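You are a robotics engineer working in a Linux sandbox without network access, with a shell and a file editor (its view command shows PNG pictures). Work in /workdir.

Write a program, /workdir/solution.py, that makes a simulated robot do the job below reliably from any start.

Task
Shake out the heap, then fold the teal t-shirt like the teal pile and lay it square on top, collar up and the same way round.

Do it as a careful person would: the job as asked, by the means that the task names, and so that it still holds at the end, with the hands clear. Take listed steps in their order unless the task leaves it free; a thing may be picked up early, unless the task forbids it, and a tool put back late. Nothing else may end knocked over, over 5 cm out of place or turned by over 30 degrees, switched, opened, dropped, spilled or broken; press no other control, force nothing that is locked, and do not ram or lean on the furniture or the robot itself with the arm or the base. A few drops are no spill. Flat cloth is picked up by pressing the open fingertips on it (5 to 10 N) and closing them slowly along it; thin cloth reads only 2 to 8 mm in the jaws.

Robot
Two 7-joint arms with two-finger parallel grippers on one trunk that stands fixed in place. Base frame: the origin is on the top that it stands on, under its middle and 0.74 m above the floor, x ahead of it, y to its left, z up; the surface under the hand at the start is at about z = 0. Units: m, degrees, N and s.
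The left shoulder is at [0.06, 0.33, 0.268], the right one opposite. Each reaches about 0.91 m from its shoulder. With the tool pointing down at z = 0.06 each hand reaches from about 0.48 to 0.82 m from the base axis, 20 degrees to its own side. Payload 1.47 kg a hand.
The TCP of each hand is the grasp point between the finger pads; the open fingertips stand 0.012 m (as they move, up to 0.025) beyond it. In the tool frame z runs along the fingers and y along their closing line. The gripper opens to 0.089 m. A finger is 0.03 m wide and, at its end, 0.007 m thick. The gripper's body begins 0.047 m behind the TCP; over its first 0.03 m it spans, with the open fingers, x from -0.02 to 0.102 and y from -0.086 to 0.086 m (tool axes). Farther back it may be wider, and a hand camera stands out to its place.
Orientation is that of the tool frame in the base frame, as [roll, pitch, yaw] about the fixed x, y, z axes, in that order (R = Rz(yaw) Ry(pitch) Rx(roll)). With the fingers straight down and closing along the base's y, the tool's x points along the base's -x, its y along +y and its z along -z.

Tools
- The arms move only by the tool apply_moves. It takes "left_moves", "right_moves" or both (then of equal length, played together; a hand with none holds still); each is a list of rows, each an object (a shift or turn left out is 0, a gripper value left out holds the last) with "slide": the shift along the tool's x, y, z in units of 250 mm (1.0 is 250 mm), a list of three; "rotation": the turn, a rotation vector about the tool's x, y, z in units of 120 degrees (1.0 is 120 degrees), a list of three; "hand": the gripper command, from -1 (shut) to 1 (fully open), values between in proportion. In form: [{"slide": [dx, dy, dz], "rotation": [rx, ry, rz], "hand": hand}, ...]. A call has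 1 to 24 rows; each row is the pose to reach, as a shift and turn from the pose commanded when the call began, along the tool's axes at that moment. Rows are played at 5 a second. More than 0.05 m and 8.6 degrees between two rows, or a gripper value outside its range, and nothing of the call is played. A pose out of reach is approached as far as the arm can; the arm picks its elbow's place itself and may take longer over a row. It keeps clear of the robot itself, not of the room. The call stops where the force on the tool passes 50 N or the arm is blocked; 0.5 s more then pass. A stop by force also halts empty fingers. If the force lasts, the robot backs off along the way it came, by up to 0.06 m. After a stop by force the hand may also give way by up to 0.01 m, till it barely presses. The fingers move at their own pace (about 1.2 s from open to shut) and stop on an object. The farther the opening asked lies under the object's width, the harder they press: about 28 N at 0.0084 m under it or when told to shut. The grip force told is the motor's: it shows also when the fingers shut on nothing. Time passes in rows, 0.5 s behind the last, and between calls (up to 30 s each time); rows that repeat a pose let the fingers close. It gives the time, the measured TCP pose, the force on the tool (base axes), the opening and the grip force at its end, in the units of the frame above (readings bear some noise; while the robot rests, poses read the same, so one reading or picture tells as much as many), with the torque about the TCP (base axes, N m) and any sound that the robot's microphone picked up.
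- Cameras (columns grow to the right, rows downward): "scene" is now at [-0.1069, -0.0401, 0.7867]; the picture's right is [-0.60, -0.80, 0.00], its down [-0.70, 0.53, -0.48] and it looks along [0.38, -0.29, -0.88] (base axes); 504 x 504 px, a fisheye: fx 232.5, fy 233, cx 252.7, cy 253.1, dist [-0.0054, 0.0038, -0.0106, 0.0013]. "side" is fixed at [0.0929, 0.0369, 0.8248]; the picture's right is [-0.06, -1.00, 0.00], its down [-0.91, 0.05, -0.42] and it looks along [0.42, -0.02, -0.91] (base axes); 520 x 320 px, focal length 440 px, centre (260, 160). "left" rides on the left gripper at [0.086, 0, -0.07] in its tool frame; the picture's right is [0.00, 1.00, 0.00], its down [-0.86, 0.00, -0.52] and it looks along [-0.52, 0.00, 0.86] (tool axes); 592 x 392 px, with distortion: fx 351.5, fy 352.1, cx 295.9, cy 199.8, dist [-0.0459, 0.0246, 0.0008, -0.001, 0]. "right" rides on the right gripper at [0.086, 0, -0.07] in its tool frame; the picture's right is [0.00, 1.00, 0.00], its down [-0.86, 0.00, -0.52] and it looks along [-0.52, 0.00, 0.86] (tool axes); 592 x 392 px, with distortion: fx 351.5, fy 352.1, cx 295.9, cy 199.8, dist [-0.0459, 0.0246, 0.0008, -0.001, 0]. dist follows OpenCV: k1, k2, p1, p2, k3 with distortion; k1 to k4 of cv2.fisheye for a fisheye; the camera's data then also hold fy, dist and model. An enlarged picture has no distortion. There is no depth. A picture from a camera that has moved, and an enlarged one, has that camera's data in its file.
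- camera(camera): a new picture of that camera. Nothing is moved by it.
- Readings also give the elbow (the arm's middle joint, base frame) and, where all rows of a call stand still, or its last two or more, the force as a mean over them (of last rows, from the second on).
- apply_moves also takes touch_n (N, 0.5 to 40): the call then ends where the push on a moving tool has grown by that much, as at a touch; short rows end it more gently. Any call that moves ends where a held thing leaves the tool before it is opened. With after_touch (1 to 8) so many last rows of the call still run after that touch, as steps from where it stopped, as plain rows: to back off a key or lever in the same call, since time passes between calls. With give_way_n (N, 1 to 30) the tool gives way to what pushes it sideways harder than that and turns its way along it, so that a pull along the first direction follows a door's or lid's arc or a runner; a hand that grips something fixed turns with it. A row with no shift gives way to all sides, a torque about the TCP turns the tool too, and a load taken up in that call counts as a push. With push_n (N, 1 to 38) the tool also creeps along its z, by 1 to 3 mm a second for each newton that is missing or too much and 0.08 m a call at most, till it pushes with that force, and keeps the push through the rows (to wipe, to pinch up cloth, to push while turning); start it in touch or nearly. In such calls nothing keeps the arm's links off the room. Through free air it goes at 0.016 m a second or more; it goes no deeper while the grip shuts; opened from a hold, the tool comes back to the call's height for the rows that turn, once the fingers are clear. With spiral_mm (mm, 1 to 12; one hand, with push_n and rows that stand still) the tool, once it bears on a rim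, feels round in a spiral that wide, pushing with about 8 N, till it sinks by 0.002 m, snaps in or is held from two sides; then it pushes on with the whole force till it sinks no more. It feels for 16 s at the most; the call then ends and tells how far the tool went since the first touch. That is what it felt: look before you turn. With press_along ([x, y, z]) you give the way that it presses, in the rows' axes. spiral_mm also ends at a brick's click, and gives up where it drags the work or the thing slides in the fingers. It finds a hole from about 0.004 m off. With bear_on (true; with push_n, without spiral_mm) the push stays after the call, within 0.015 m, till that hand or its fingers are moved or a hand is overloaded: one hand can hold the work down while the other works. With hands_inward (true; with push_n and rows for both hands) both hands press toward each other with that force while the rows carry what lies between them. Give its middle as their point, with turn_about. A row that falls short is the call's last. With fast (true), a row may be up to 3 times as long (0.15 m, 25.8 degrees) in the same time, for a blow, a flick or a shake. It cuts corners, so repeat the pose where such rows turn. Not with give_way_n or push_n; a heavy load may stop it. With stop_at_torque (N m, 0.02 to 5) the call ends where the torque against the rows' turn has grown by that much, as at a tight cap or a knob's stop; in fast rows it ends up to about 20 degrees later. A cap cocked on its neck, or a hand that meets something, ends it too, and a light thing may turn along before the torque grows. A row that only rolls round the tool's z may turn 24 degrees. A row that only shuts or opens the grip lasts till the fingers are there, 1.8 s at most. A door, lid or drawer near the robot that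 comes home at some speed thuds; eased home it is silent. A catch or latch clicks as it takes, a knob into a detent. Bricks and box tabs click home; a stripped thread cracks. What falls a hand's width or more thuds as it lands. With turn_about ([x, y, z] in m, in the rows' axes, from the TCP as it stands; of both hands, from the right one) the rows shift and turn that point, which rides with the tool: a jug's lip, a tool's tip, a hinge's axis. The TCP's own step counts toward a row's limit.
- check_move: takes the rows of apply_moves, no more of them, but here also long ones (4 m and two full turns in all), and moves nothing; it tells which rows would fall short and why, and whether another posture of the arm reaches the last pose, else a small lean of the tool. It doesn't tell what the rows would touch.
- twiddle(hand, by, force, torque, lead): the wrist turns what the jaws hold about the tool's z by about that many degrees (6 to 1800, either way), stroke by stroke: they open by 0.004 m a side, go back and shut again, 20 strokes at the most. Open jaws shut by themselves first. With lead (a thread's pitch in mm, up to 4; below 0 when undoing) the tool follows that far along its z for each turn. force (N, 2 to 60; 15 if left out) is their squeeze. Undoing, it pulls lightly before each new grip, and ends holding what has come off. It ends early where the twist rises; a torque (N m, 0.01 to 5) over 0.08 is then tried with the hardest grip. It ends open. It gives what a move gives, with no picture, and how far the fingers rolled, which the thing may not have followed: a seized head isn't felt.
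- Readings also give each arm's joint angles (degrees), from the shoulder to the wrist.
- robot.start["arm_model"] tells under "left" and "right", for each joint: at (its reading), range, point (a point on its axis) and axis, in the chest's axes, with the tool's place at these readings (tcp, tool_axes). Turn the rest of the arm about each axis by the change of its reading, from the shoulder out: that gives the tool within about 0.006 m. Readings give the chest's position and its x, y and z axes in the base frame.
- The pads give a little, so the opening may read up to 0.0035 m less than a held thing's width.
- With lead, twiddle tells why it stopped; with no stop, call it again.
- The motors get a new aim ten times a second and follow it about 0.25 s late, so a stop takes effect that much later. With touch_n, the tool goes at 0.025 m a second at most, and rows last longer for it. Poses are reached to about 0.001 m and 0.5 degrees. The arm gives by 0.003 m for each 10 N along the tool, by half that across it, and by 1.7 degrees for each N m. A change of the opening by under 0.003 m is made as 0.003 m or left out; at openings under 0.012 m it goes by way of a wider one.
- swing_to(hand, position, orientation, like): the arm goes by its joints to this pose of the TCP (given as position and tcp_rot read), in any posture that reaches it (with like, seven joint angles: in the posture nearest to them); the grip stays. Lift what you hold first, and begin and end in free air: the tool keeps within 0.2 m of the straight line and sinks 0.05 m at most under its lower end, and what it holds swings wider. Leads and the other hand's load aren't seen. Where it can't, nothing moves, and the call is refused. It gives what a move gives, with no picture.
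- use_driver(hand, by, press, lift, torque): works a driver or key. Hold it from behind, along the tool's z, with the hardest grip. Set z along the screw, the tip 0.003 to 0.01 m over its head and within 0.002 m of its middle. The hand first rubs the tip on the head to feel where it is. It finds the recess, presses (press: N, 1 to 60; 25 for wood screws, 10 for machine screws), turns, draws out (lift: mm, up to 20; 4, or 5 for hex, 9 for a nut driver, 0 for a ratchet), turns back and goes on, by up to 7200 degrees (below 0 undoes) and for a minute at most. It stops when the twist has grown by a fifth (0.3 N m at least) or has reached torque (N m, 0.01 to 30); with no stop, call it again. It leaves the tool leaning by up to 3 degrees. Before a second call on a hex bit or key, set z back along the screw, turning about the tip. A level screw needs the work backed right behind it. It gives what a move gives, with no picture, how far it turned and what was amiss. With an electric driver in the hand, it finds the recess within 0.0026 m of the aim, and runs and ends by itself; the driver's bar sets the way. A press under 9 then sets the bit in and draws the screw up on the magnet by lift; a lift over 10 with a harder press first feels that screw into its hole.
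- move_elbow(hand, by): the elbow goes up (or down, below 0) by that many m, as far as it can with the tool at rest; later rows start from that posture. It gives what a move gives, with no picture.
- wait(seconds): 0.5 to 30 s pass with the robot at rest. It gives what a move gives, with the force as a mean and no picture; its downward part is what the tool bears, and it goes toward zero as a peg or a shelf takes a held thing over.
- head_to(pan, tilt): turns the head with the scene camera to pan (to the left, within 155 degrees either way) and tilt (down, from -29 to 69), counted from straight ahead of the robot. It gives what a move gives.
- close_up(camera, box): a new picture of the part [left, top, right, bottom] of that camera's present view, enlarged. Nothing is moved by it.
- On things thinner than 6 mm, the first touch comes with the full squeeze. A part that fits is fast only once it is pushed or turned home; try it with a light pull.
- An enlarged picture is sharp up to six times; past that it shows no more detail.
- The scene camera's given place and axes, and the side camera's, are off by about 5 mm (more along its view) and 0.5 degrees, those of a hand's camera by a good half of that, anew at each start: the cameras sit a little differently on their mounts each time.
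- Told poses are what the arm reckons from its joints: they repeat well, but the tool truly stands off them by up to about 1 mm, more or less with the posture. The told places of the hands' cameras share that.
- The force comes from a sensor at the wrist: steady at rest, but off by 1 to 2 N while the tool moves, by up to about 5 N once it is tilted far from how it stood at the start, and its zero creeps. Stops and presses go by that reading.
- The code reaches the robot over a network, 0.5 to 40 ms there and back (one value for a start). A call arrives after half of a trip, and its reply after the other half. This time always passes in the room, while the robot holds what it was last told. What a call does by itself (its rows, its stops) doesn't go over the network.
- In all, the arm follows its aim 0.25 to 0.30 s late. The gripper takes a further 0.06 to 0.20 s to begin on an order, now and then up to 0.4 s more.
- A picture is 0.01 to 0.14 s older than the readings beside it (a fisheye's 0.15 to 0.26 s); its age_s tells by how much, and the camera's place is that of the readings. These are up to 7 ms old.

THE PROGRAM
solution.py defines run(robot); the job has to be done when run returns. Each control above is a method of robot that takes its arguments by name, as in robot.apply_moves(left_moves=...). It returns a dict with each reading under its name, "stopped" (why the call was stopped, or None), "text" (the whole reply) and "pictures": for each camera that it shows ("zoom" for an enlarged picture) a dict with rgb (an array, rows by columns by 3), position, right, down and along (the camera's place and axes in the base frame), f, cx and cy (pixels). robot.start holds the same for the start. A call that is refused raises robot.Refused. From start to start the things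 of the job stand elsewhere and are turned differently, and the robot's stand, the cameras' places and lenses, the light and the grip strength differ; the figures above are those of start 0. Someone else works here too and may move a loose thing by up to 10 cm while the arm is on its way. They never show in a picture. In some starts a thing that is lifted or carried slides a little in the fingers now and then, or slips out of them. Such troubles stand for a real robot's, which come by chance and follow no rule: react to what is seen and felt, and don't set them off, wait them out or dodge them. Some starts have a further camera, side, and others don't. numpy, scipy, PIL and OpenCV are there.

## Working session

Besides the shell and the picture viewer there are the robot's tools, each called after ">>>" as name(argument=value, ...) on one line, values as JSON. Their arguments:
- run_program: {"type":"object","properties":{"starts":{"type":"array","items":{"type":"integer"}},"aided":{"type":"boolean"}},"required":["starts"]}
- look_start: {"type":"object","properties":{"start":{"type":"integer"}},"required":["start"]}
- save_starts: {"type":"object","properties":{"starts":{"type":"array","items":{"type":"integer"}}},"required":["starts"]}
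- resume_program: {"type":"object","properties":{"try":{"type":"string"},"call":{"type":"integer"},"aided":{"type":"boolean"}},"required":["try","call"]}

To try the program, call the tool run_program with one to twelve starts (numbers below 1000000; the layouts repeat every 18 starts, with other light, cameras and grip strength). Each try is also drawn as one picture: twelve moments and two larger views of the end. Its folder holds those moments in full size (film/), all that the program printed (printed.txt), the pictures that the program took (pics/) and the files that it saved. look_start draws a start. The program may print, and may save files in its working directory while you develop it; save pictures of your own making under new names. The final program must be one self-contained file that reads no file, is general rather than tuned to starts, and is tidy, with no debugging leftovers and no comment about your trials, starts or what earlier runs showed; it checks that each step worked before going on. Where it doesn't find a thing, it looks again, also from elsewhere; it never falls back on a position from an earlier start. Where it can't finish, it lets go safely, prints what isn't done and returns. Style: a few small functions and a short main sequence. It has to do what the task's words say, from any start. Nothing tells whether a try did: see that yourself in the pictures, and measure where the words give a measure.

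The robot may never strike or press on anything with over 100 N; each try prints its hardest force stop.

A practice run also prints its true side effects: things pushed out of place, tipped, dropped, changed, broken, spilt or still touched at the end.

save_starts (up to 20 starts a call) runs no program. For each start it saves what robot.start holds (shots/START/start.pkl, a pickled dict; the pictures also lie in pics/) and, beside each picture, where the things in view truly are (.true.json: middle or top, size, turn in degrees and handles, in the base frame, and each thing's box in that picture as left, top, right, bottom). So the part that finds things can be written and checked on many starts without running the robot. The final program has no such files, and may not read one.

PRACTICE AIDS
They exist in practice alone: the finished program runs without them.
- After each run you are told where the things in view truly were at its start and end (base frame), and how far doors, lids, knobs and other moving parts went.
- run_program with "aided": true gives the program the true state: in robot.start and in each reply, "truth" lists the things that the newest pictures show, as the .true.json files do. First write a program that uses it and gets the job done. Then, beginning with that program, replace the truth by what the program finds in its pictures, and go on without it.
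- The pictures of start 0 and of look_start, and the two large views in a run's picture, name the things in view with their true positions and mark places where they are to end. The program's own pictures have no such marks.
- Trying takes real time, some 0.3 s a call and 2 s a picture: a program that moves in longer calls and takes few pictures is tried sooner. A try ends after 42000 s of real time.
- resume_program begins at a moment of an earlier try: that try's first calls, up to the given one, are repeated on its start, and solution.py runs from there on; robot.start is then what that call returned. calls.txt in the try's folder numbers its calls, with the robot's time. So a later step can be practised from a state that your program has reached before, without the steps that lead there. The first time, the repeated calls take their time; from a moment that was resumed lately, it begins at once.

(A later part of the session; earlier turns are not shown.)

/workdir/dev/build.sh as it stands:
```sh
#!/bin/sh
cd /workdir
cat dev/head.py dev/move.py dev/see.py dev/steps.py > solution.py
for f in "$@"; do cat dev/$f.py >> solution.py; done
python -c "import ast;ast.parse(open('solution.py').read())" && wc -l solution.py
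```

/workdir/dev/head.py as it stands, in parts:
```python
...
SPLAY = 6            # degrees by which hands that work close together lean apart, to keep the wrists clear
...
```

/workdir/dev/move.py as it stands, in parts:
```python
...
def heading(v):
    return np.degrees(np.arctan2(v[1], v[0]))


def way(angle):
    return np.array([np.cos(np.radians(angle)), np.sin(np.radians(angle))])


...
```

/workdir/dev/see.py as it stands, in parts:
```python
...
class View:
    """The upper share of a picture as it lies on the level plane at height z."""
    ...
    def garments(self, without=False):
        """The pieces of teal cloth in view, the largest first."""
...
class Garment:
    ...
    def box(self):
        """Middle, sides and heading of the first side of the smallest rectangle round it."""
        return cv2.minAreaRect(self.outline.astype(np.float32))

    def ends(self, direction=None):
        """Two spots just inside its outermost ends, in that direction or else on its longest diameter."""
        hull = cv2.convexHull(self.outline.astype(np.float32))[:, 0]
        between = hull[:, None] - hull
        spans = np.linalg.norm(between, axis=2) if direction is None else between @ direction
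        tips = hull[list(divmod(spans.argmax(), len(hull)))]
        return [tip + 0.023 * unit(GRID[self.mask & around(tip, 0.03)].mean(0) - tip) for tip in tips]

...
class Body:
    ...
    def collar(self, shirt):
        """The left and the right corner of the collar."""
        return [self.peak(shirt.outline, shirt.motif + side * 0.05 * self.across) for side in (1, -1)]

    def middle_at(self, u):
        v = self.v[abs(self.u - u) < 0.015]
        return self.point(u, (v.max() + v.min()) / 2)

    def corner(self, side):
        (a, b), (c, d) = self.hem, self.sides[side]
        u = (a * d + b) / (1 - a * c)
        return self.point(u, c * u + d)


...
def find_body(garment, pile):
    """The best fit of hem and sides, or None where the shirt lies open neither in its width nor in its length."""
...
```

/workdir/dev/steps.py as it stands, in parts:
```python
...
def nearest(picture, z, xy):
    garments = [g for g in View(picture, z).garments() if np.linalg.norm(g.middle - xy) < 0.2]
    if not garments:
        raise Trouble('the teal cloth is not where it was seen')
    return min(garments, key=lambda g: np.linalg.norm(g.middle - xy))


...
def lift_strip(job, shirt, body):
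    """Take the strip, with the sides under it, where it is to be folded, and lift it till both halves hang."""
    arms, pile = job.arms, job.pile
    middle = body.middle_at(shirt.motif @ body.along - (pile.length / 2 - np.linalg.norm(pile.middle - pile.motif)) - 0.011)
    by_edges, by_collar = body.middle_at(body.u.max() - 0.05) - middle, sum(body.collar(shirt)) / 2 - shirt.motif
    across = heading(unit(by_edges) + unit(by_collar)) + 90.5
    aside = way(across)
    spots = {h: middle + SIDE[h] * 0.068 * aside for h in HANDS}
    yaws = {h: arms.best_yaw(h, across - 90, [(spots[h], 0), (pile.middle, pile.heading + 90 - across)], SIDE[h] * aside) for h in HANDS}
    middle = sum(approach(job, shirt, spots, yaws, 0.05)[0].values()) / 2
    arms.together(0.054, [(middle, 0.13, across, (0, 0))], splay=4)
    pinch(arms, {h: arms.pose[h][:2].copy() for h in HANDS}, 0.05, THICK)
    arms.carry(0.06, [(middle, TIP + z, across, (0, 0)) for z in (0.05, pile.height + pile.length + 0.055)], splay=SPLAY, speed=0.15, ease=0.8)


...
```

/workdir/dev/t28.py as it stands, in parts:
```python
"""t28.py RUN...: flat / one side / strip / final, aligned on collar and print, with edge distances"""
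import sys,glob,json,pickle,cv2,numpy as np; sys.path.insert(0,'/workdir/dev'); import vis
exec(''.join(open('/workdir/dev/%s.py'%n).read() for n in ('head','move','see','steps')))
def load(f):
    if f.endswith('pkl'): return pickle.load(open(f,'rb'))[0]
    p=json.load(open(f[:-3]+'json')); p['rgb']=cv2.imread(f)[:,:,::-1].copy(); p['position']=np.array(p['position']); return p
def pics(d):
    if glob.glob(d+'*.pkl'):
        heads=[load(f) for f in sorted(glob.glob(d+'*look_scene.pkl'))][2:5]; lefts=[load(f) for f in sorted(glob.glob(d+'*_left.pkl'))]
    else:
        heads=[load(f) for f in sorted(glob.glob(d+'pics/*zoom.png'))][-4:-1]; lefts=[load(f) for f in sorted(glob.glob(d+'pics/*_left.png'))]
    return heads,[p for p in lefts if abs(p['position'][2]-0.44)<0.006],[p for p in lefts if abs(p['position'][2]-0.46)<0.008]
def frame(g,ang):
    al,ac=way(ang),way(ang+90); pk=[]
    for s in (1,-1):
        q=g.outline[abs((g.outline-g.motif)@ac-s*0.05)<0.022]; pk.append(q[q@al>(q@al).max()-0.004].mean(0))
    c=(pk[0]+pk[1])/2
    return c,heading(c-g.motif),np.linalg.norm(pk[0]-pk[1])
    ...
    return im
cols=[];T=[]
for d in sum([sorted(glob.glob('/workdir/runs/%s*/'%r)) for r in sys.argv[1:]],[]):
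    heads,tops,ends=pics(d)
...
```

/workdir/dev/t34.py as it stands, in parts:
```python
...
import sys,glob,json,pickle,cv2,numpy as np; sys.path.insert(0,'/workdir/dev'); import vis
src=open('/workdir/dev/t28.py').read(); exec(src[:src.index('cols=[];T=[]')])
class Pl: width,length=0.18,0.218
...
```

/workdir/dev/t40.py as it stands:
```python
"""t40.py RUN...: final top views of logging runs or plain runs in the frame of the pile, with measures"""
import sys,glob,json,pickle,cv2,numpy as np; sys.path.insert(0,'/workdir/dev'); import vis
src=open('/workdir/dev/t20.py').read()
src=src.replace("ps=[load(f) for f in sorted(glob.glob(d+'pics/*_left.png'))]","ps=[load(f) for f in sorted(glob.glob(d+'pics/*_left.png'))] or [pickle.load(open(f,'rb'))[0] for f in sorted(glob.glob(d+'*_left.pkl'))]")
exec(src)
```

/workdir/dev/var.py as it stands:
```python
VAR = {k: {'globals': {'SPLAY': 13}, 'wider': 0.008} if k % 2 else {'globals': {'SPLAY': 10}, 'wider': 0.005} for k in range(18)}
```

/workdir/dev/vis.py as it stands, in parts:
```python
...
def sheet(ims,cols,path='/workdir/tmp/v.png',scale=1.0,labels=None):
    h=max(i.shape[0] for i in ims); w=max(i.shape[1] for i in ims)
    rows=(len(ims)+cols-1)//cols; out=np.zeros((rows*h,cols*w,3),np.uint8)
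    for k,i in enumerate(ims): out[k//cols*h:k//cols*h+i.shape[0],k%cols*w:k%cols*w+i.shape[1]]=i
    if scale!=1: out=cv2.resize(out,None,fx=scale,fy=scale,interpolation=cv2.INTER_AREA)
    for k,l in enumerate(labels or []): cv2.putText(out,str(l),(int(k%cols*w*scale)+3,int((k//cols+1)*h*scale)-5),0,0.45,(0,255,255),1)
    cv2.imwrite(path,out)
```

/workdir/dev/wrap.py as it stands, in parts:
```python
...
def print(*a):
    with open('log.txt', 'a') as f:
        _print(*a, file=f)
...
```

```bash
cd /workdir; cat > dev/t42.py <<'EOF'
"""t42.py: what in the strip predicts the collar's final sideways offset, against the grip line really used"""
import sys,glob,json,pickle,cv2,numpy as np,itertools; sys.path.insert(0,'/workdir/dev'); import vis
src=open('/workdir/dev/t28.py').read(); exec(src[:src.index('cols=[];T=[]')])
class Pl: width,length=0.18,0.218
rows=[]
for d in sum([sorted(glob.glob('/workdir/runs/%s*/'%r)) for r in sys.argv[1:]],[]):
    run=d[14:17]; heads,tops,ends=pics(d)
    if not ends or len(heads)<3: print(d,'skip'); continue
    fs=sorted(glob.glob(d+'*lift_strip_*t.pkl')) or sorted(glob.glob(d+'pics/*_left.png')+glob.glob(d+'pics/*_right.png'))[-3:-1]
    hp=[load(f) for f in fs]
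    line=np.mean([(heading(p['right'])-30+90)%180-90+30 for p in hp])
    xy=tops[1]['position'][:2]-(0.11,0); top=nearest(tops[1],0.038,xy); m,sides,pa=top.box(); m=np.array(m); pa+=90*max(range(4),key=lambda k:way(pa+90*k)@(m-top.motif))
    f=nearest(ends[0],0.06,xy); c,a,gap=frame(f,pa); off=1000*(c-m)@way(pa+90); poff=1000*(f.motif-top.motif)@way(pa+90)
    u,v=(f.outline-m)@way(pa),(f.outline-m)@way(pa+90); far=500*(v[u>0.02].max()+v[u>0.02].min()); near=500*(v[u<-0.07].max()+v[u<-0.07].min())
    g=[g for g in View(heads[2]).garments() if g.area>0.055][0]; b=find_body(g,Pl)
    mid=b.middle_at(g.motif@b.along-0.055); rel=lambda x:(x-line+90)%180-90
    edge=rel(heading(b.middle_at(b.u.max()-0.05)-mid)); pk=b.collar(g)
    peaks=rel(heading(pk[0]-pk[1])-90); hem=rel(heading(b.corner(1)-b.corner(-1))-90); cp=rel(heading(sum(pk)/2-g.motif)); low=rel(heading(mid-b.middle_at(b.u.min()+0.04)))
    cm=rel(heading(sum(pk)/2-mid)); pm=1000*(g.motif-mid)@way(line+90)
    rows.append([off,far,near,poff,edge,cp,cm,pm,peaks,hem,low,(pa+180)%360-180,float(run=='038')]); print(d[14:-1].ljust(16),' '.join('%+6.1f'%x for x in rows[-1]))
R=np.array(rows); names='off far near poff edge colprint colmid printoff peaks hem lowaxis pilehead splay'.split()
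print(names); print(np.round(R.mean(0),1)); print(np.round(R.std(0),1)); print(np.round(np.corrcoef(R.T)[:4],2))
for t in (0,1,2):
    res=[]
    for k in (1,2,3):
        for cs in itertools.combinations(range(4,13),k):
            A=np.c_[R[:,cs],np.ones(len(R))]; w=np.linalg.lstsq(A,R[:,t],rcond=None)[0]; H=np.diag(A@np.linalg.pinv(A))
            res.append((np.sqrt(np.mean(((R[:,t]-A@w)/(1-H))**2)),[names[i] for i in cs],np.round(w,2)))
    print(names[t],'sd %.1f'%R[:,t].std())
    res.sort(key=lambda r:r[0])
    for r in res[:4]+[r for r in res if len(r[1])==2][:2]+[r for r in res if len(r[1])==1][:3]: print('  %.1f'%r[0],r[1],r[2])
EOF
python dev/t42.py 031 032 033 038
```

```text
031_start0         +6.8   +6.1   +2.9   +1.9   -0.9   -0.2   -1.2   -4.1   +2.5   +1.0   -0.7  -19.7   +0.0
031_start1         -7.5   -2.0   -1.0   -3.9   -2.2   -0.9   -2.2   -6.2   +1.0   -0.3   -1.7   +0.0   +0.0
031_start15        -7.9   +0.1   -2.7   -7.2   -2.5   -0.7   -2.6   -8.0   +2.7   -0.9   -1.9   +3.6   +0.0
031_start3        -22.4   -7.8   -1.3   -9.5   -5.7   -0.5   -3.9  -13.6   -1.6   -2.6   -3.3  -12.5   +0.0
031_start6         -5.9   -2.8   +0.7   +0.1   -2.1   -0.4   -0.6   -1.0   +2.3   +1.5   -0.5  +15.5   +0.0
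031_start8         -6.1   +6.6   -2.9   -7.6   -0.6   -0.2   -1.1   -3.7   +1.2   +1.3   -2.3  +22.2   +0.0
032_start500004   +14.8   +8.7   +6.2  +12.2   -0.4   +1.5   +1.3   +0.7   +1.7   +3.3   +0.4  -19.7   +0.0
032_start500005    +5.5   +7.0   +1.0   +2.8   -0.8   -0.5   -0.7   -1.2   +0.4   +1.8   +0.9   +0.0   +0.0
032_start500006    -1.8   -4.3   -4.3   -6.1   -0.3   +1.4   -0.1   -4.4   +5.6   +3.0   +0.2   +5.2   +0.0
032_start500007    +1.0   -2.4   -1.0   +0.7   -0.5   +2.6   +1.1   -3.5   +2.8   +2.1   +0.6  -13.2   +0.0
032_start500008    -2.9   +2.3   +0.5   +1.9   -0.3   +0.5   +0.1   -1.3   +2.2   +4.2   -0.0   -7.0   +0.0
032_start500009   -11.3   +1.0   +2.2   +2.3   -0.8   -1.5   -1.5   -1.4   +1.3   -1.0   +0.2   -7.1   +0.0
032_start500010    -0.3   -4.7   -7.6   -7.7   -0.6   +1.3   +0.8   -0.9   +2.9   -1.4   +1.4  +14.6   +0.0
032_start500011   -19.6   -7.3   -0.2   -8.2   -0.6   -0.4   -1.6   -5.0   +3.3   +0.3   -0.3   -3.2   +0.0
032_start500012   -12.7   -5.0   -1.2   -8.4   -1.1   +0.8   -1.3   -7.1   +3.2   -0.1   -1.5  +22.2   +0.0
032_start500013   -10.5   -5.3   +1.7   +4.2   -0.3   +0.4   +0.1   -0.8   +0.8   -1.9   +0.9   +1.2   +0.0
032_start500014   +10.6   +1.7   -1.9   +0.8   -0.5   +2.8   +1.7   -1.8   +3.6   +2.9   +2.0   +8.5   +0.0
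032_start500015    -5.7   +1.3   +1.4   -2.0   -0.6   +0.4   -0.9   -4.6   +3.4   +1.0   -1.2  -12.9   +0.0
033_start500016   -13.4   +0.5   +0.8   -6.0   -1.6   +2.5   -0.2   -8.0   -0.8   +0.3   -0.6   +1.2   +0.0
033_start500017    +0.2   -0.2   +2.7   +2.4   +0.3   +0.5   +0.2   -0.7   +3.3   +1.5   +1.4   -2.4   +0.0
033_start500018    +3.8   -5.3   +0.0   +9.8   +0.7   -0.3   +0.2   +1.7   +3.4   +1.3   +2.3   +7.4   +0.0
033_start500019    -7.0   -1.6   +3.0   -1.2   -0.5   +1.0   -0.9   -6.7   +2.3   -1.1   +0.3   +4.2   +0.0
033_start500020    -9.1   +0.4   +5.8   -4.6   +0.2   +0.2   -1.7   -7.0   +3.5   +0.1   +0.3   +2.3   +0.0
033_start500021    +3.7   +1.8   +0.8   +3.1   -0.2   +0.3   +0.3   +0.5   +1.1   +1.7   -0.2  -13.7   +0.0
033_start500022    +0.0   +0.5   +2.1   +0.9   -0.1   +0.1   -1.0   -4.0   +3.0   +0.1   -1.9  -20.1   +0.0
033_start500024    -8.5   -3.3   -3.8   -0.4   -1.4   +1.5   +0.2   -3.4   +2.0   +2.4   +0.6   +4.9   +0.0
033_start500028   -18.9  -10.5   -1.5   -5.3   -1.5   +1.6   -0.9   -7.9   +0.9   -1.6   -3.0  +14.3   +0.0
033_start500029    +6.5   +0.7   +0.2   +2.5   -0.5   +0.1   -0.5   -2.1   +0.6   +3.3   -0.0   -3.7   +0.0
033_start500030    -4.8   -3.9   -0.7   +1.7   -0.3   +0.6   -0.2   -2.6   +4.3   +1.9   +1.3  +22.2   +0.0
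033_start500031    -1.3   +1.9   -4.1   -3.5   -0.1   +0.0   +0.1   +0.2   +3.9   +2.2   +0.7   +1.2   +0.0
038_start0         -9.4   -6.2   +2.6   -5.3   -1.9   +0.7   -1.6   -7.9   +2.1   +0.3   -2.8  -20.0   +1.0
038_start1         +6.0   +9.0   +4.0   +6.0   -1.1   -0.5   -0.5   -0.4   -0.7   +1.0   -1.0   +0.0   +1.0
038_start10        -4.2   +0.5   +0.9   -2.2   -1.7   +0.8   -1.1   -6.6   +1.4   +2.0   -0.7   +8.5   +1.0
038_start11       -17.8   -5.9   -1.5  -10.1   -2.4   +0.8   -2.3  -10.9   +1.9   -0.1   -1.7  -13.4   +1.0
038_start2         +2.3   +2.0   +5.0   +9.2   -0.7   -0.4   -0.7   -1.6   +3.4   +3.3   +0.7   +6.1   +1.0
038_start3        -10.8   -0.9   -0.2   -3.3   -1.4   +0.6   -0.7   -4.7   +0.3   +0.2   -3.1  -12.5   +1.0
038_start4         +4.8   -4.0   +1.2   +4.3   -0.9   -0.3   +0.1   +1.1   +4.1   +2.8   -0.9   -6.1   +1.0
038_start5         -2.7   -4.1   -2.0   -2.7   -1.8   +1.0   -0.2   -3.6   +3.0   +1.3   -0.6   -6.3   +1.0
038_start6        -15.5   -9.1   -2.3   -3.9   -1.1   +0.2   -0.5   -2.2   +3.1   +1.0   -0.2  +15.4   +1.0
038_start7        -19.4  -13.6   -1.8  -10.0   -1.5   +0.1   -1.6   -6.5   -0.1   -1.0   -0.1   -3.7   +1.0
038_start8        -14.4   -2.3   +4.1   -5.4   -1.3   +0.7   -1.5   -7.4   +2.3   -1.0   +0.6  +22.2   +1.0
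038_start9        -12.6   -7.4   -2.3   -3.2   -1.7   +0.7   -0.7   -4.7   +2.9   +1.2   -0.1   +1.2   +1.0
['off', 'far', 'near', 'poff', 'edge', 'colprint', 'colmid', 'printoff', 'peaks', 'hem', 'lowaxis', 'pilehead', 'splay']
[-5.2 -1.6  0.1 -1.4 -1.   0.4 -0.7 -3.9  2.2  0.9 -0.4  0.2  0.3]
[ 8.8  4.9  2.8  5.4  1.   0.9  1.1  3.3  1.5  1.6  1.3 12.   0.5]
[[ 1.    0.7   0.24  0.75  0.53  0.09  0.65  0.71  0.25  0.68  0.45 -0.2
  -0.19]
 [ 0.7   1.    0.43  0.52  0.32 -0.12  0.26  0.4  -0.1   0.45  0.13 -0.18
  -0.24]
 [ 0.24  0.43  1.    0.54  0.19 -0.21 -0.06  0.09 -0.14  0.08  0.04 -0.31
   0.11]
 [ 0.75  0.52  0.54  1.    0.49 -0.1   0.56  0.75  0.09  0.54  0.48 -0.2
  -0.09]]
off sd 8.8
  5.7 ['printoff', 'hem', 'pilehead'] [ 1.32  2.03 -0.14 -1.86]
  5.8 ['printoff', 'hem'] [ 1.27  2.18 -2.22]
  5.8 ['printoff', 'hem', 'splay'] [ 1.19  2.27 -2.53 -1.87]
  5.9 ['printoff', 'peaks', 'hem'] [ 1.28 -0.35  2.28 -1.49]
  5.8 ['printoff', 'hem'] [ 1.27  2.18 -2.22]
  6.2 ['printoff', 'pilehead'] [ 1.88 -0.16  2.14]
  6.4 ['printoff'] [1.87 2.04]
  6.8 ['hem'] [ 3.71 -8.51]
  6.9 ['colmid'] [ 5.41 -1.53]
far sd 4.9
  4.3 ['edge', 'peaks', 'hem'] [ 1.65 -1.52  1.46  2.06]
  4.4 ['printoff', 'peaks', 'hem'] [ 0.36 -1.13  1.36  1.02]
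  4.5 ['peaks', 'hem', 'splay'] [-1.15  1.81 -3.02  0.12]
  4.5 ['colprint', 'peaks', 'hem'] [-0.99 -1.02  1.86 -0.62]
  4.5 ['peaks', 'hem'] [-1.06  1.77 -0.89]
  4.6 ['hem', 'splay'] [ 1.39 -2.7  -2.07]
  4.6 ['hem'] [ 1.38 -2.84]
  4.8 ['printoff'] [0.58 0.66]
  4.8 ['edge'] [ 1.53 -0.04]
near sd 2.8
  2.8 ['edge', 'peaks', 'pilehead'] [ 0.96 -0.49 -0.07  2.2 ]
  2.8 ['edge', 'colprint', 'pilehead'] [ 0.68 -0.68 -0.08  1.15]
  2.8 ['edge', 'colprint', 'peaks'] [ 1.02 -0.67 -0.58  2.72]
  2.8 ['edge', 'pilehead'] [ 0.61 -0.08  0.77]
  2.8 ['edge', 'pilehead'] [ 0.61 -0.08  0.77]
  2.8 ['edge', 'peaks'] [ 0.97 -0.61  2.46]
  2.8 ['pilehead'] [-0.07  0.15]
  2.9 ['edge'] [0.52 0.67]
  2.9 ['colprint'] [-0.65  0.43]
```

```bash
cd /workdir
for d in runs/038_start*; do echo $d $(grep "^LOOK" $d/log.txt | sed -n 2p | cut -c1-150); done
python - <<'EOF'
import sys,glob,pickle,numpy as np; sys.path.insert(0,'/workdir/dev'); import vis
ims=[];lab=[]
for d in sorted(glob.glob('/workdir/runs/038*/')):
    for k in (1,2):
        p=pickle.load(open(sorted(glob.glob(d+'*look_scene.pkl'))[k],'rb'))[0]
        ims.append(vis.top(p,0.1,0.8,-0.55,0.25,res=0.0032,grid=False)); lab.append(d[14:-1])
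vis.sheet(ims,8,labels=lab)
EOF
grep -h -B3 -A1 "push_n" runs/038_start3/log.txt | cut -c1-190 | head -30
```

```text
runs/038_start0 LOOK area 0.086 motif [0.467, -0.267] 0.0055 fault 0.0021 w 0.321 head -89.7 len 0.279 corners [[0.61, -0.03], [0.289, -0.04]] hem [0.145, -0.176] mos
runs/038_start1 LOOK area 0.087 motif [0.449, -0.163] 0.0057 fault 0.0022 w 0.320 head -94.7 len 0.284 corners [[0.613, 0.062], [0.293, 0.075]] hem [0.144, -0.175] mo
runs/038_start10 LOOK area 0.080 motif [0.517, -0.236] 0.0043 fault 0.0018 w 0.318 head -84.2 len 0.306 corners [[0.613, -0.009], [0.298, -0.052]] hem [0.119, -0.199]
runs/038_start11 LOOK area 0.098 motif [0.616, -0.183] 0.0077 fault 0.0011 w 0.317 head 7.1 len 0.319 corners [[0.338, -0.055], [0.382, -0.369]] hem [0.161, -0.156] mo
runs/038_start2 LOOK area 0.083 motif [0.491, -0.278] 0.0034 fault 0.0017 w 0.321 head -87.1 len 0.296 corners [[0.616, -0.044], [0.296, -0.065]] hem [0.137, -0.184]
runs/038_start3 LOOK area 0.097 motif [0.625, -0.191] 0.0067 fault 0.0012 w 0.319 head 7.2 len 0.321 corners [[0.342, -0.064], [0.391, -0.379]] hem [0.162, -0.157] mo
runs/038_start4 LOOK area 0.087 motif [0.49, -0.277] 0.0061 fault 0.0016 w 0.320 head -85.1 len 0.304 corners [[0.613, -0.03], [0.293, -0.054]] hem [0.143, -0.177] mo
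runs/038_start5 LOOK area 0.087 motif [0.482, -0.259] 0.0058 fault 0.0012 w 0.317 head -84.6 len 0.298 corners [[0.599, -0.012], [0.284, -0.042]] hem [0.141, -0.176]
runs/038_start6 LOOK area 0.077 motif [0.445, -0.193] 0.0048 fault 0.0026 w 0.312 head -91.6 len 0.281 corners [[0.593, 0.03], [0.281, 0.022]] hem [0.142, -0.17] most
runs/038_start7 LOOK area 0.085 motif [0.472, -0.158] 0.0059 fault 0.0016 w 0.318 head -88.5 len 0.307 corners [[0.604, 0.082], [0.287, 0.067]] hem [0.139, -0.179] mo
runs/038_start8 LOOK area 0.084 motif [0.392, -0.264] 0.0062 fault 0.0027 w 0.316 head -100.7 len 0.278 corners [[0.586, -0.05], [0.271, -0.021]] hem [0.15, -0.164] m
runs/038_start9 LOOK area 0.086 motif [0.506, -0.253] 0.0044 fault 0.0014 w 0.321 head -80.7 len 0.289 corners [[0.601, -0.003], [0.286, -0.06]] hem [0.134, -0.186] m
   offset [0.002, 0.004] agreement 0.97 spot [0.369, -0.124]
 #22 apply fast t=20.2 real=75 | [0.538, -0.017, 0.093] w=0.0347 F=[0, 0, 0] [30, 32, 7, 96, -4, 52, 69] | [0.37, -0.125, 0.094] w=0.0353 F=[0, 0, 0] [13, -6, 21, 148, 4, 38, -143] 
 #23 apply t=23.0 real=128 | [0.539, -0.018, 0.039] w=0.0347 F=[0, 0, 0] [31, 37, 6, 98, -5, 45, 69] | [0.369, -0.124, 0.038] w=0.0353 F=[0, 0, 0] [12, 4, 21, 150, -3, 26, -137] 
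 #24 apply push_n t=25.6 real=271 | [0.54, -0.019, 0.03] w=0.0045 F=[0, 2, 7] [31, 38, 6, 97, -5, 45, 69] | [0.371, -0.124, 0.027] w=0.0048 F=[0, 0, 7] [12, 7, 20, 149, -6, 24, -136] 
 #25 apply t=26.8 real=337 | [0.535, -0.017, 0.115] w=0.0039 F=[0, 0, 0] [31, 30, 6, 96, -4, 55, 69] | [0.367, -0.125, 0.117] w=0.0048 F=[0, 0, 0] [12, -9, 21, 146, 6, 43, -144] 
--
   offset [-0.014, 0.002] agreement 0.98 spot [0.403, -0.36]
 #40 apply fast t=55.9 real=964 | [0.346, -0.08, 0.094] w=0.0300 F=[0, 0, 0] [41, 16, 14, 120, -6, 44, -22] | [0.389, -0.358, 0.095] w=0.0297 F=[0, 0, 0] [-11, -14, 7, 156, 2, 38, 75] 
 #41 apply t=58.7 real=986 | [0.346, -0.08, 0.039] w=0.0300 F=[0, 0, 0] [42, 23, 13, 122, -8, 36, -20] | [0.389, -0.358, 0.039] w=0.0297 F=[0, 0, 0] [-12, -3, 7, 158, 0, 25, 76] 
 #42 apply push_n t=62.0 real=1107 | [0.347, -0.082, 0.027] w=0.0031 F=[2, 0, 6] [43, 25, 12, 122, -10, 34, -19] | [0.391, -0.358, 0.027] w=0.0039 F=[0, 0, 7] [-12, 0, 7, 157, 1, 22, 76] 
 #43 apply t=66.3 real=1370 | [0.387, -0.071, 0.524] w=0.0028 F=[0, 0, 0] [42, 18, 15, 45, -5, 109, -7] | [0.524, -0.309, 0.526] w=0.0039 F=[0, 0, 0] [-5, 13, 10, 50, -3, 116, 64] 
--
   offset [-0.016, 0.005] agreement 0.98 spot [0.254, -0.224]
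 #55 apply fast t=86.4 real=1978 | [0.562, -0.034, 0.094] w=0.0347 F=[0, 0, 0] [31, 37, 7, 88, -5, 56, 69] | [0.237, -0.219, 0.094] w=0.0344 F=[0, -1, 0] [11, -45, 27, 174, 23, 54, -15] 
 #56 apply t=89.2 real=1994 | [0.562, -0.033, 0.039] w=0.0347 F=[1, 0, 0] [31, 42, 6, 90, -5, 49, 69] | [0.238, -0.219, 0.039] w=0.0344 F=[0, -1, 0] [8, -26, 32, 174, 23, 37, -14] 
 #57 apply push_n t=92.6 real=2105 | [0.564, -0.036, 0.027] w=0.0036 F=[0, 1, 6] [31, 43, 6, 89, -5, 48, 69] | [0.238, -0.219, 0.028] w=0.0039 F=[-1, 0, 7] [7, -22, 33, 174, 22, 33, -13] 
 #58 apply t=95.4 real=2212 | [0.624, -0.136, 0.16] w=0.0036 F=[-1, 0, 0] [37, 55, 6, 48, -5, 69, 72] | [0.282, -0.302, 0.131] w=0.0039 F=[1, 0, 0] [-4, -48, 13, 171, 11, 57, -32] 
--
   offset [-0.018, 0.006] agreement 0.98 spot [0.292, -0.289]
 #68 apply fast t=109.8 real=2409 | [0.612, -0.115, 0.095] w=0.0347 F=[0, 0, 0] [36, 60, 6, 48, -5, 72, 71] | [0.274, -0.283, 0.095] w=0.0347 F=[0, 0, 0] [2, -42, 13, 175, 12, 48, -27] 
 #69 apply t=113.4 real=2440 | [0.612, -0.115, 0.039] w=0.0347 F=[0, 0, 0] [36, 65, 6, 47, -5, 68, 72] | [0.274, -0.283, 0.038] w=0.0347 F=[0, -1, 0] [1, -22, 15, 174, 11, 33, -26] 
 #70 apply push_n t=117.0 real=2559 | [0.613, -0.114, 0.027] w=0.0036 F=[0, 1, 7] [36, 65, 5, 49, -5, 66, 72] | [0.275, -0.283, 0.028] w=0.0036 F=[0, 0, 8] [0, -19, 16, 175, 11, 28, -25] 
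 #71 apply t=119.0 real=2633 | [0.552, -0.008, 0.16] w=0.0036 F=[0, 0, 0] [30, 28, 6, 90, -3, 62, 67] | [0.222, -0.205, 0.132] w=0.0036 F=[1, 0, 0] [19, -57, 21, 173, 20, 63, -10] 
--
 #81 apply t=135.0 real=2794 | [0.381, -0.102, 0.13] w=0.0496 F=[0, 0, 0] [44, 17, 9, 114, -3, 46, 176] | [0.434, -0.196, 0.13] w=0.0496 F=[0, -1, 0] [-2, -5, 20, 140, 8, 46, 73] 
 #82 apply fast t=136.0 real=2797 | [0.379, -0.101, 0.093] w=0.0496 F=[0, 0, 0] [45, 20, 9, 116, -4, 40, 176] | [0.433, -0.195, 0.095] w=0.0496 F=[0, -1, 0] [-2, 0, 20, 142, 6, 40, 74] 
 #83 apply t=138.8 real=2821 | [0.38, -0.103, 0.04] w=0.0496 F=[0, 0, 0] [48, 26, 5, 117, -4, 33, 176] | [0.434, -0.196, 0.039] w=0.0496 F=[1, 0, 0] [-2, 8, 20, 144, 3, 29, 75] 
 #84 apply push_n t=145.6 real=3118 | [0.382, -0.105, 0.03] w=0.0073 F=[-1, 1, 8] [48, 28, 5, 116, -4, 32, 176] | [0.435, -0.194, 0.03] w=0.0073 F=[0, -1, 8] [-1, 10, 19, 143, 1, 28, 77] 
 #85 apply t=149.2 real=3290 | [0.378, -0.094, 0.326] w=0.0073 F=[0, 0, 0] [52, 0, 0, 105, 2, 63, 171] | [0.436, -0.202, 0.328] w=0.0067 F=[0, 0, 0] [-8, -14, 17, 114, 16, 84, 66] 
```

View /workdir/tmp/v.png

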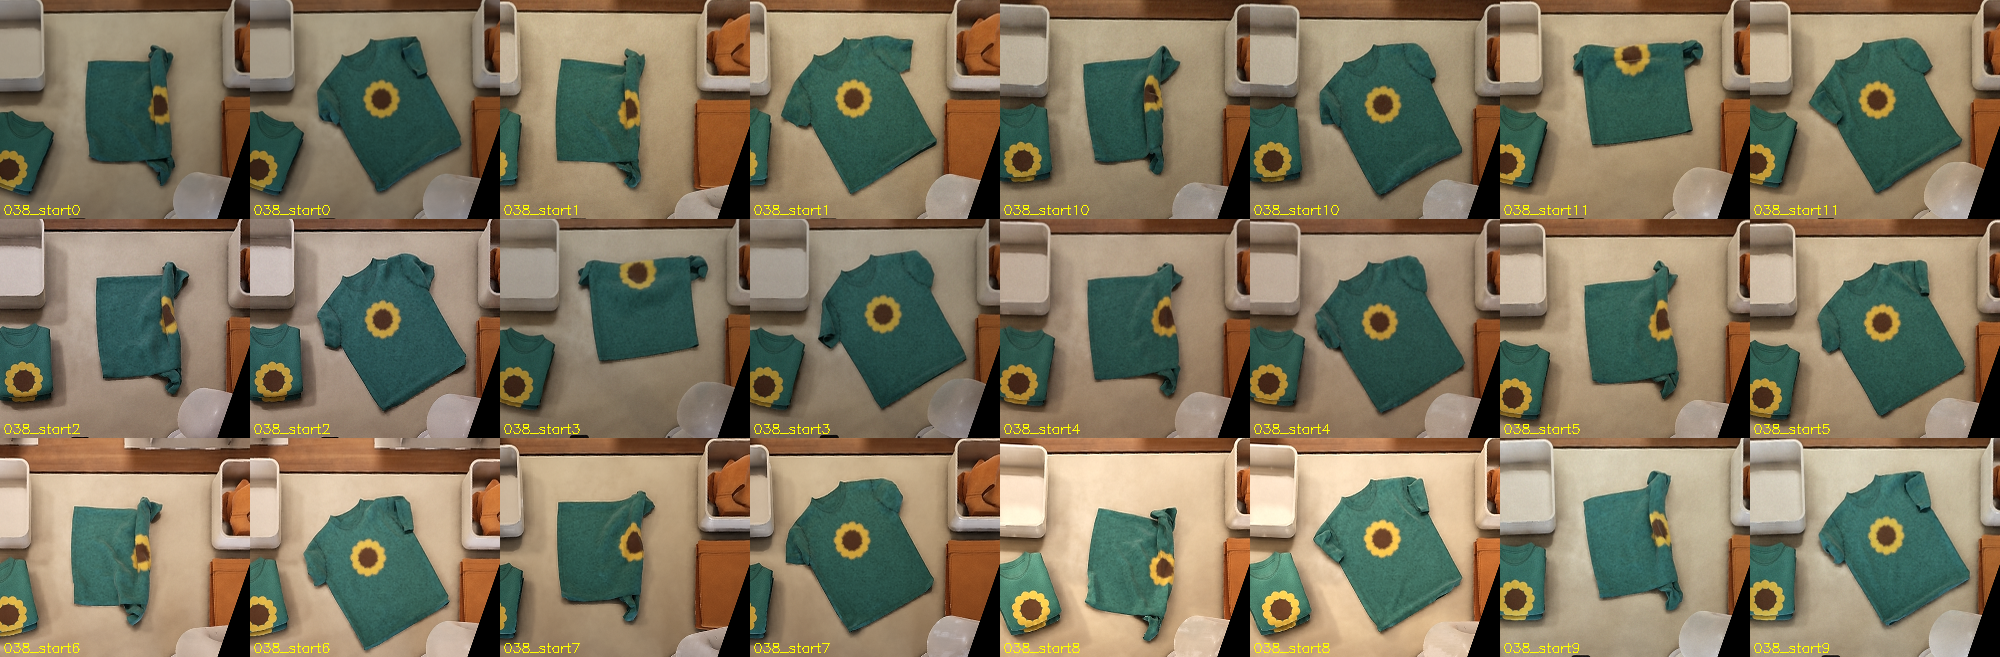

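```bash
cd /workdir; sed -i 's/unit(by_collar)) + 90.5$/unit(by_collar)) + 90/' dev/steps.py; echo "VAR = {}" > dev/var.py; dev/build.sh var wrap; python dev/smoke.py | grep -v "^END\|^$"; dev/build.sh; cp solution.py tmp/solution_039.py; cp dev/steps.py tmp/steps_039.py; diff tmp/solution_033.py solution.py; python -m pyflakes solution.py 2>&1 | head; awk 'length>150' solution.py | wc -l
```

```text
953 solution.py
The shirt lies folded on the pile.
163.35 109
The shirt lies folded on the pile.
The shirt lies folded on the pile.
166.50000000000014 110
806 solution.py
215a216,225
>     def press(self, openings, force):
>         """Bear down with both hands while their fingers go through these openings."""
>         self.play({h: [(self.pose[h], w) for w in openings] for h in HANDS}, push_n=force)
>         for h in HANDS:
>             self.pose[h][2] = self.position(h)[2]
> 
>     def jerk(self, shifts):
>         """Quick moves of both hands, ahead and up from where they are."""
>         self.play({h: [(self.pose[h] + [x, 0, z, 0, 0, 0], None) for x, z in shifts] for h in HANDS}, fast=True)
> 
217,218c227
<         jerks = [(0.05, -0.08), (-0.03, 0)] * 2 + [(0, 0)]
<         self.play({h: [(self.pose[h] + [x, 0, z, 0, 0, 0], None) for x, z in jerks] for h in HANDS}, fast=True)
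---
>         self.jerk([(0.05, -0.08), (-0.03, 0)] * 2 + [(0, 0)])
534c543
<         self.left = np.clip(left, self.neck[1] + 0.12, self.neck[1] + 0.16)
---
>         self.left, self.room = np.clip(left, self.neck[1] + 0.12, self.neck[1] + 0.16), (right + 0.06, left - 0.045)
568,577c577,584
<     """Press the open fingertips on the cloth and close them; again and wider where they take too little."""
<     arms.move(FAST, **{h: [to(at(spots[h], TIP + 0.045))] * 2 for h in spots})
<     short = list(spots)
<     for width, least in ((opening, thickness), (opening + 0.01, THIN), (opening + 0.02, THIN)):
<         arms.move(**{h: [to(grip=width), to(at(spots[h], TIP + 0.015))] for h in short})
<         arms.play({h: [(arms.pose[h], w) for w in [width] * 6 + [0]] for h in short}, push_n=7.5)
<         for h in short:
<             arms.pose[h][2] = arms.position(h)[2]
<         short = [h for h in short if not (arms.holds(h) and arms.opening(h) > least)]
<         if not short:
---
>     """Press the open fingertips on the cloth and close them; where they take too little, smooth it out and try wider."""
>     for width, least in ((opening, thickness), (opening + 0.006, THIN), (opening + 0.02, THIN)):
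>         arms.move(FAST, **{h: [to(at(spots[h], TIP + 0.07), grip=width)] * 2 for h in HANDS})
>         arms.move(touch=12, **{h: to(at(spots[h], TIP + 0.015)) for h in HANDS})
>         if arms.reply['stopped']:
>             raise Trouble('something stands under the fingers')
>         arms.press([width] * 6 + [0], 7.5)
>         if all(arms.holds(h) and arms.opening(h) > least for h in HANDS):
578a586
>         arms.press([0.3 * width, 0.6 * width, 0.8 * width, width, width], 6)
581a590,596
> def clear_spot(job, shirt, spot):
>     """That spot, or else the nearest one of the shirt at which the fingers keep clear of the things beside the bare table."""
>     right, left = job.room
>     inner = GRID[~grown(~shirt.mask, 0.012) & (GRID[..., 1] > right) & (GRID[..., 1] < left)]
>     return spot if right < spot[1] < left or not len(inner) else inner[np.linalg.norm(inner - spot, axis=1).argmin()]
> 
> 
589c604,605
<     return min((dict(zip(HANDS, pairs[job.repeats // 2 % len(pairs)][::order])) for order in (1, -1)), key=reach)
---
>     pair = [clear_spot(job, shirt, spot) for spot in pairs[job.repeats // 2 % len(pairs)]]
>     return min((dict(zip(HANDS, pair[::order])) for order in (1, -1)), key=reach)
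617a634
>     arms.jerk([(0, z) for z in (0.06, 0.06, -0.02, -0.02) * 2 + (0.04,)])      # a sleeve may still hang on a finger
682c699
<     middle = body.middle_at(shirt.motif @ body.along - (pile.length / 2 - np.linalg.norm(pile.middle - pile.motif)) - 0.013)
---
>     middle = body.middle_at(shirt.motif @ body.along - (pile.length / 2 - np.linalg.norm(pile.middle - pile.motif)) - 0.011)
python3.13: No module named pyflakes
1
```

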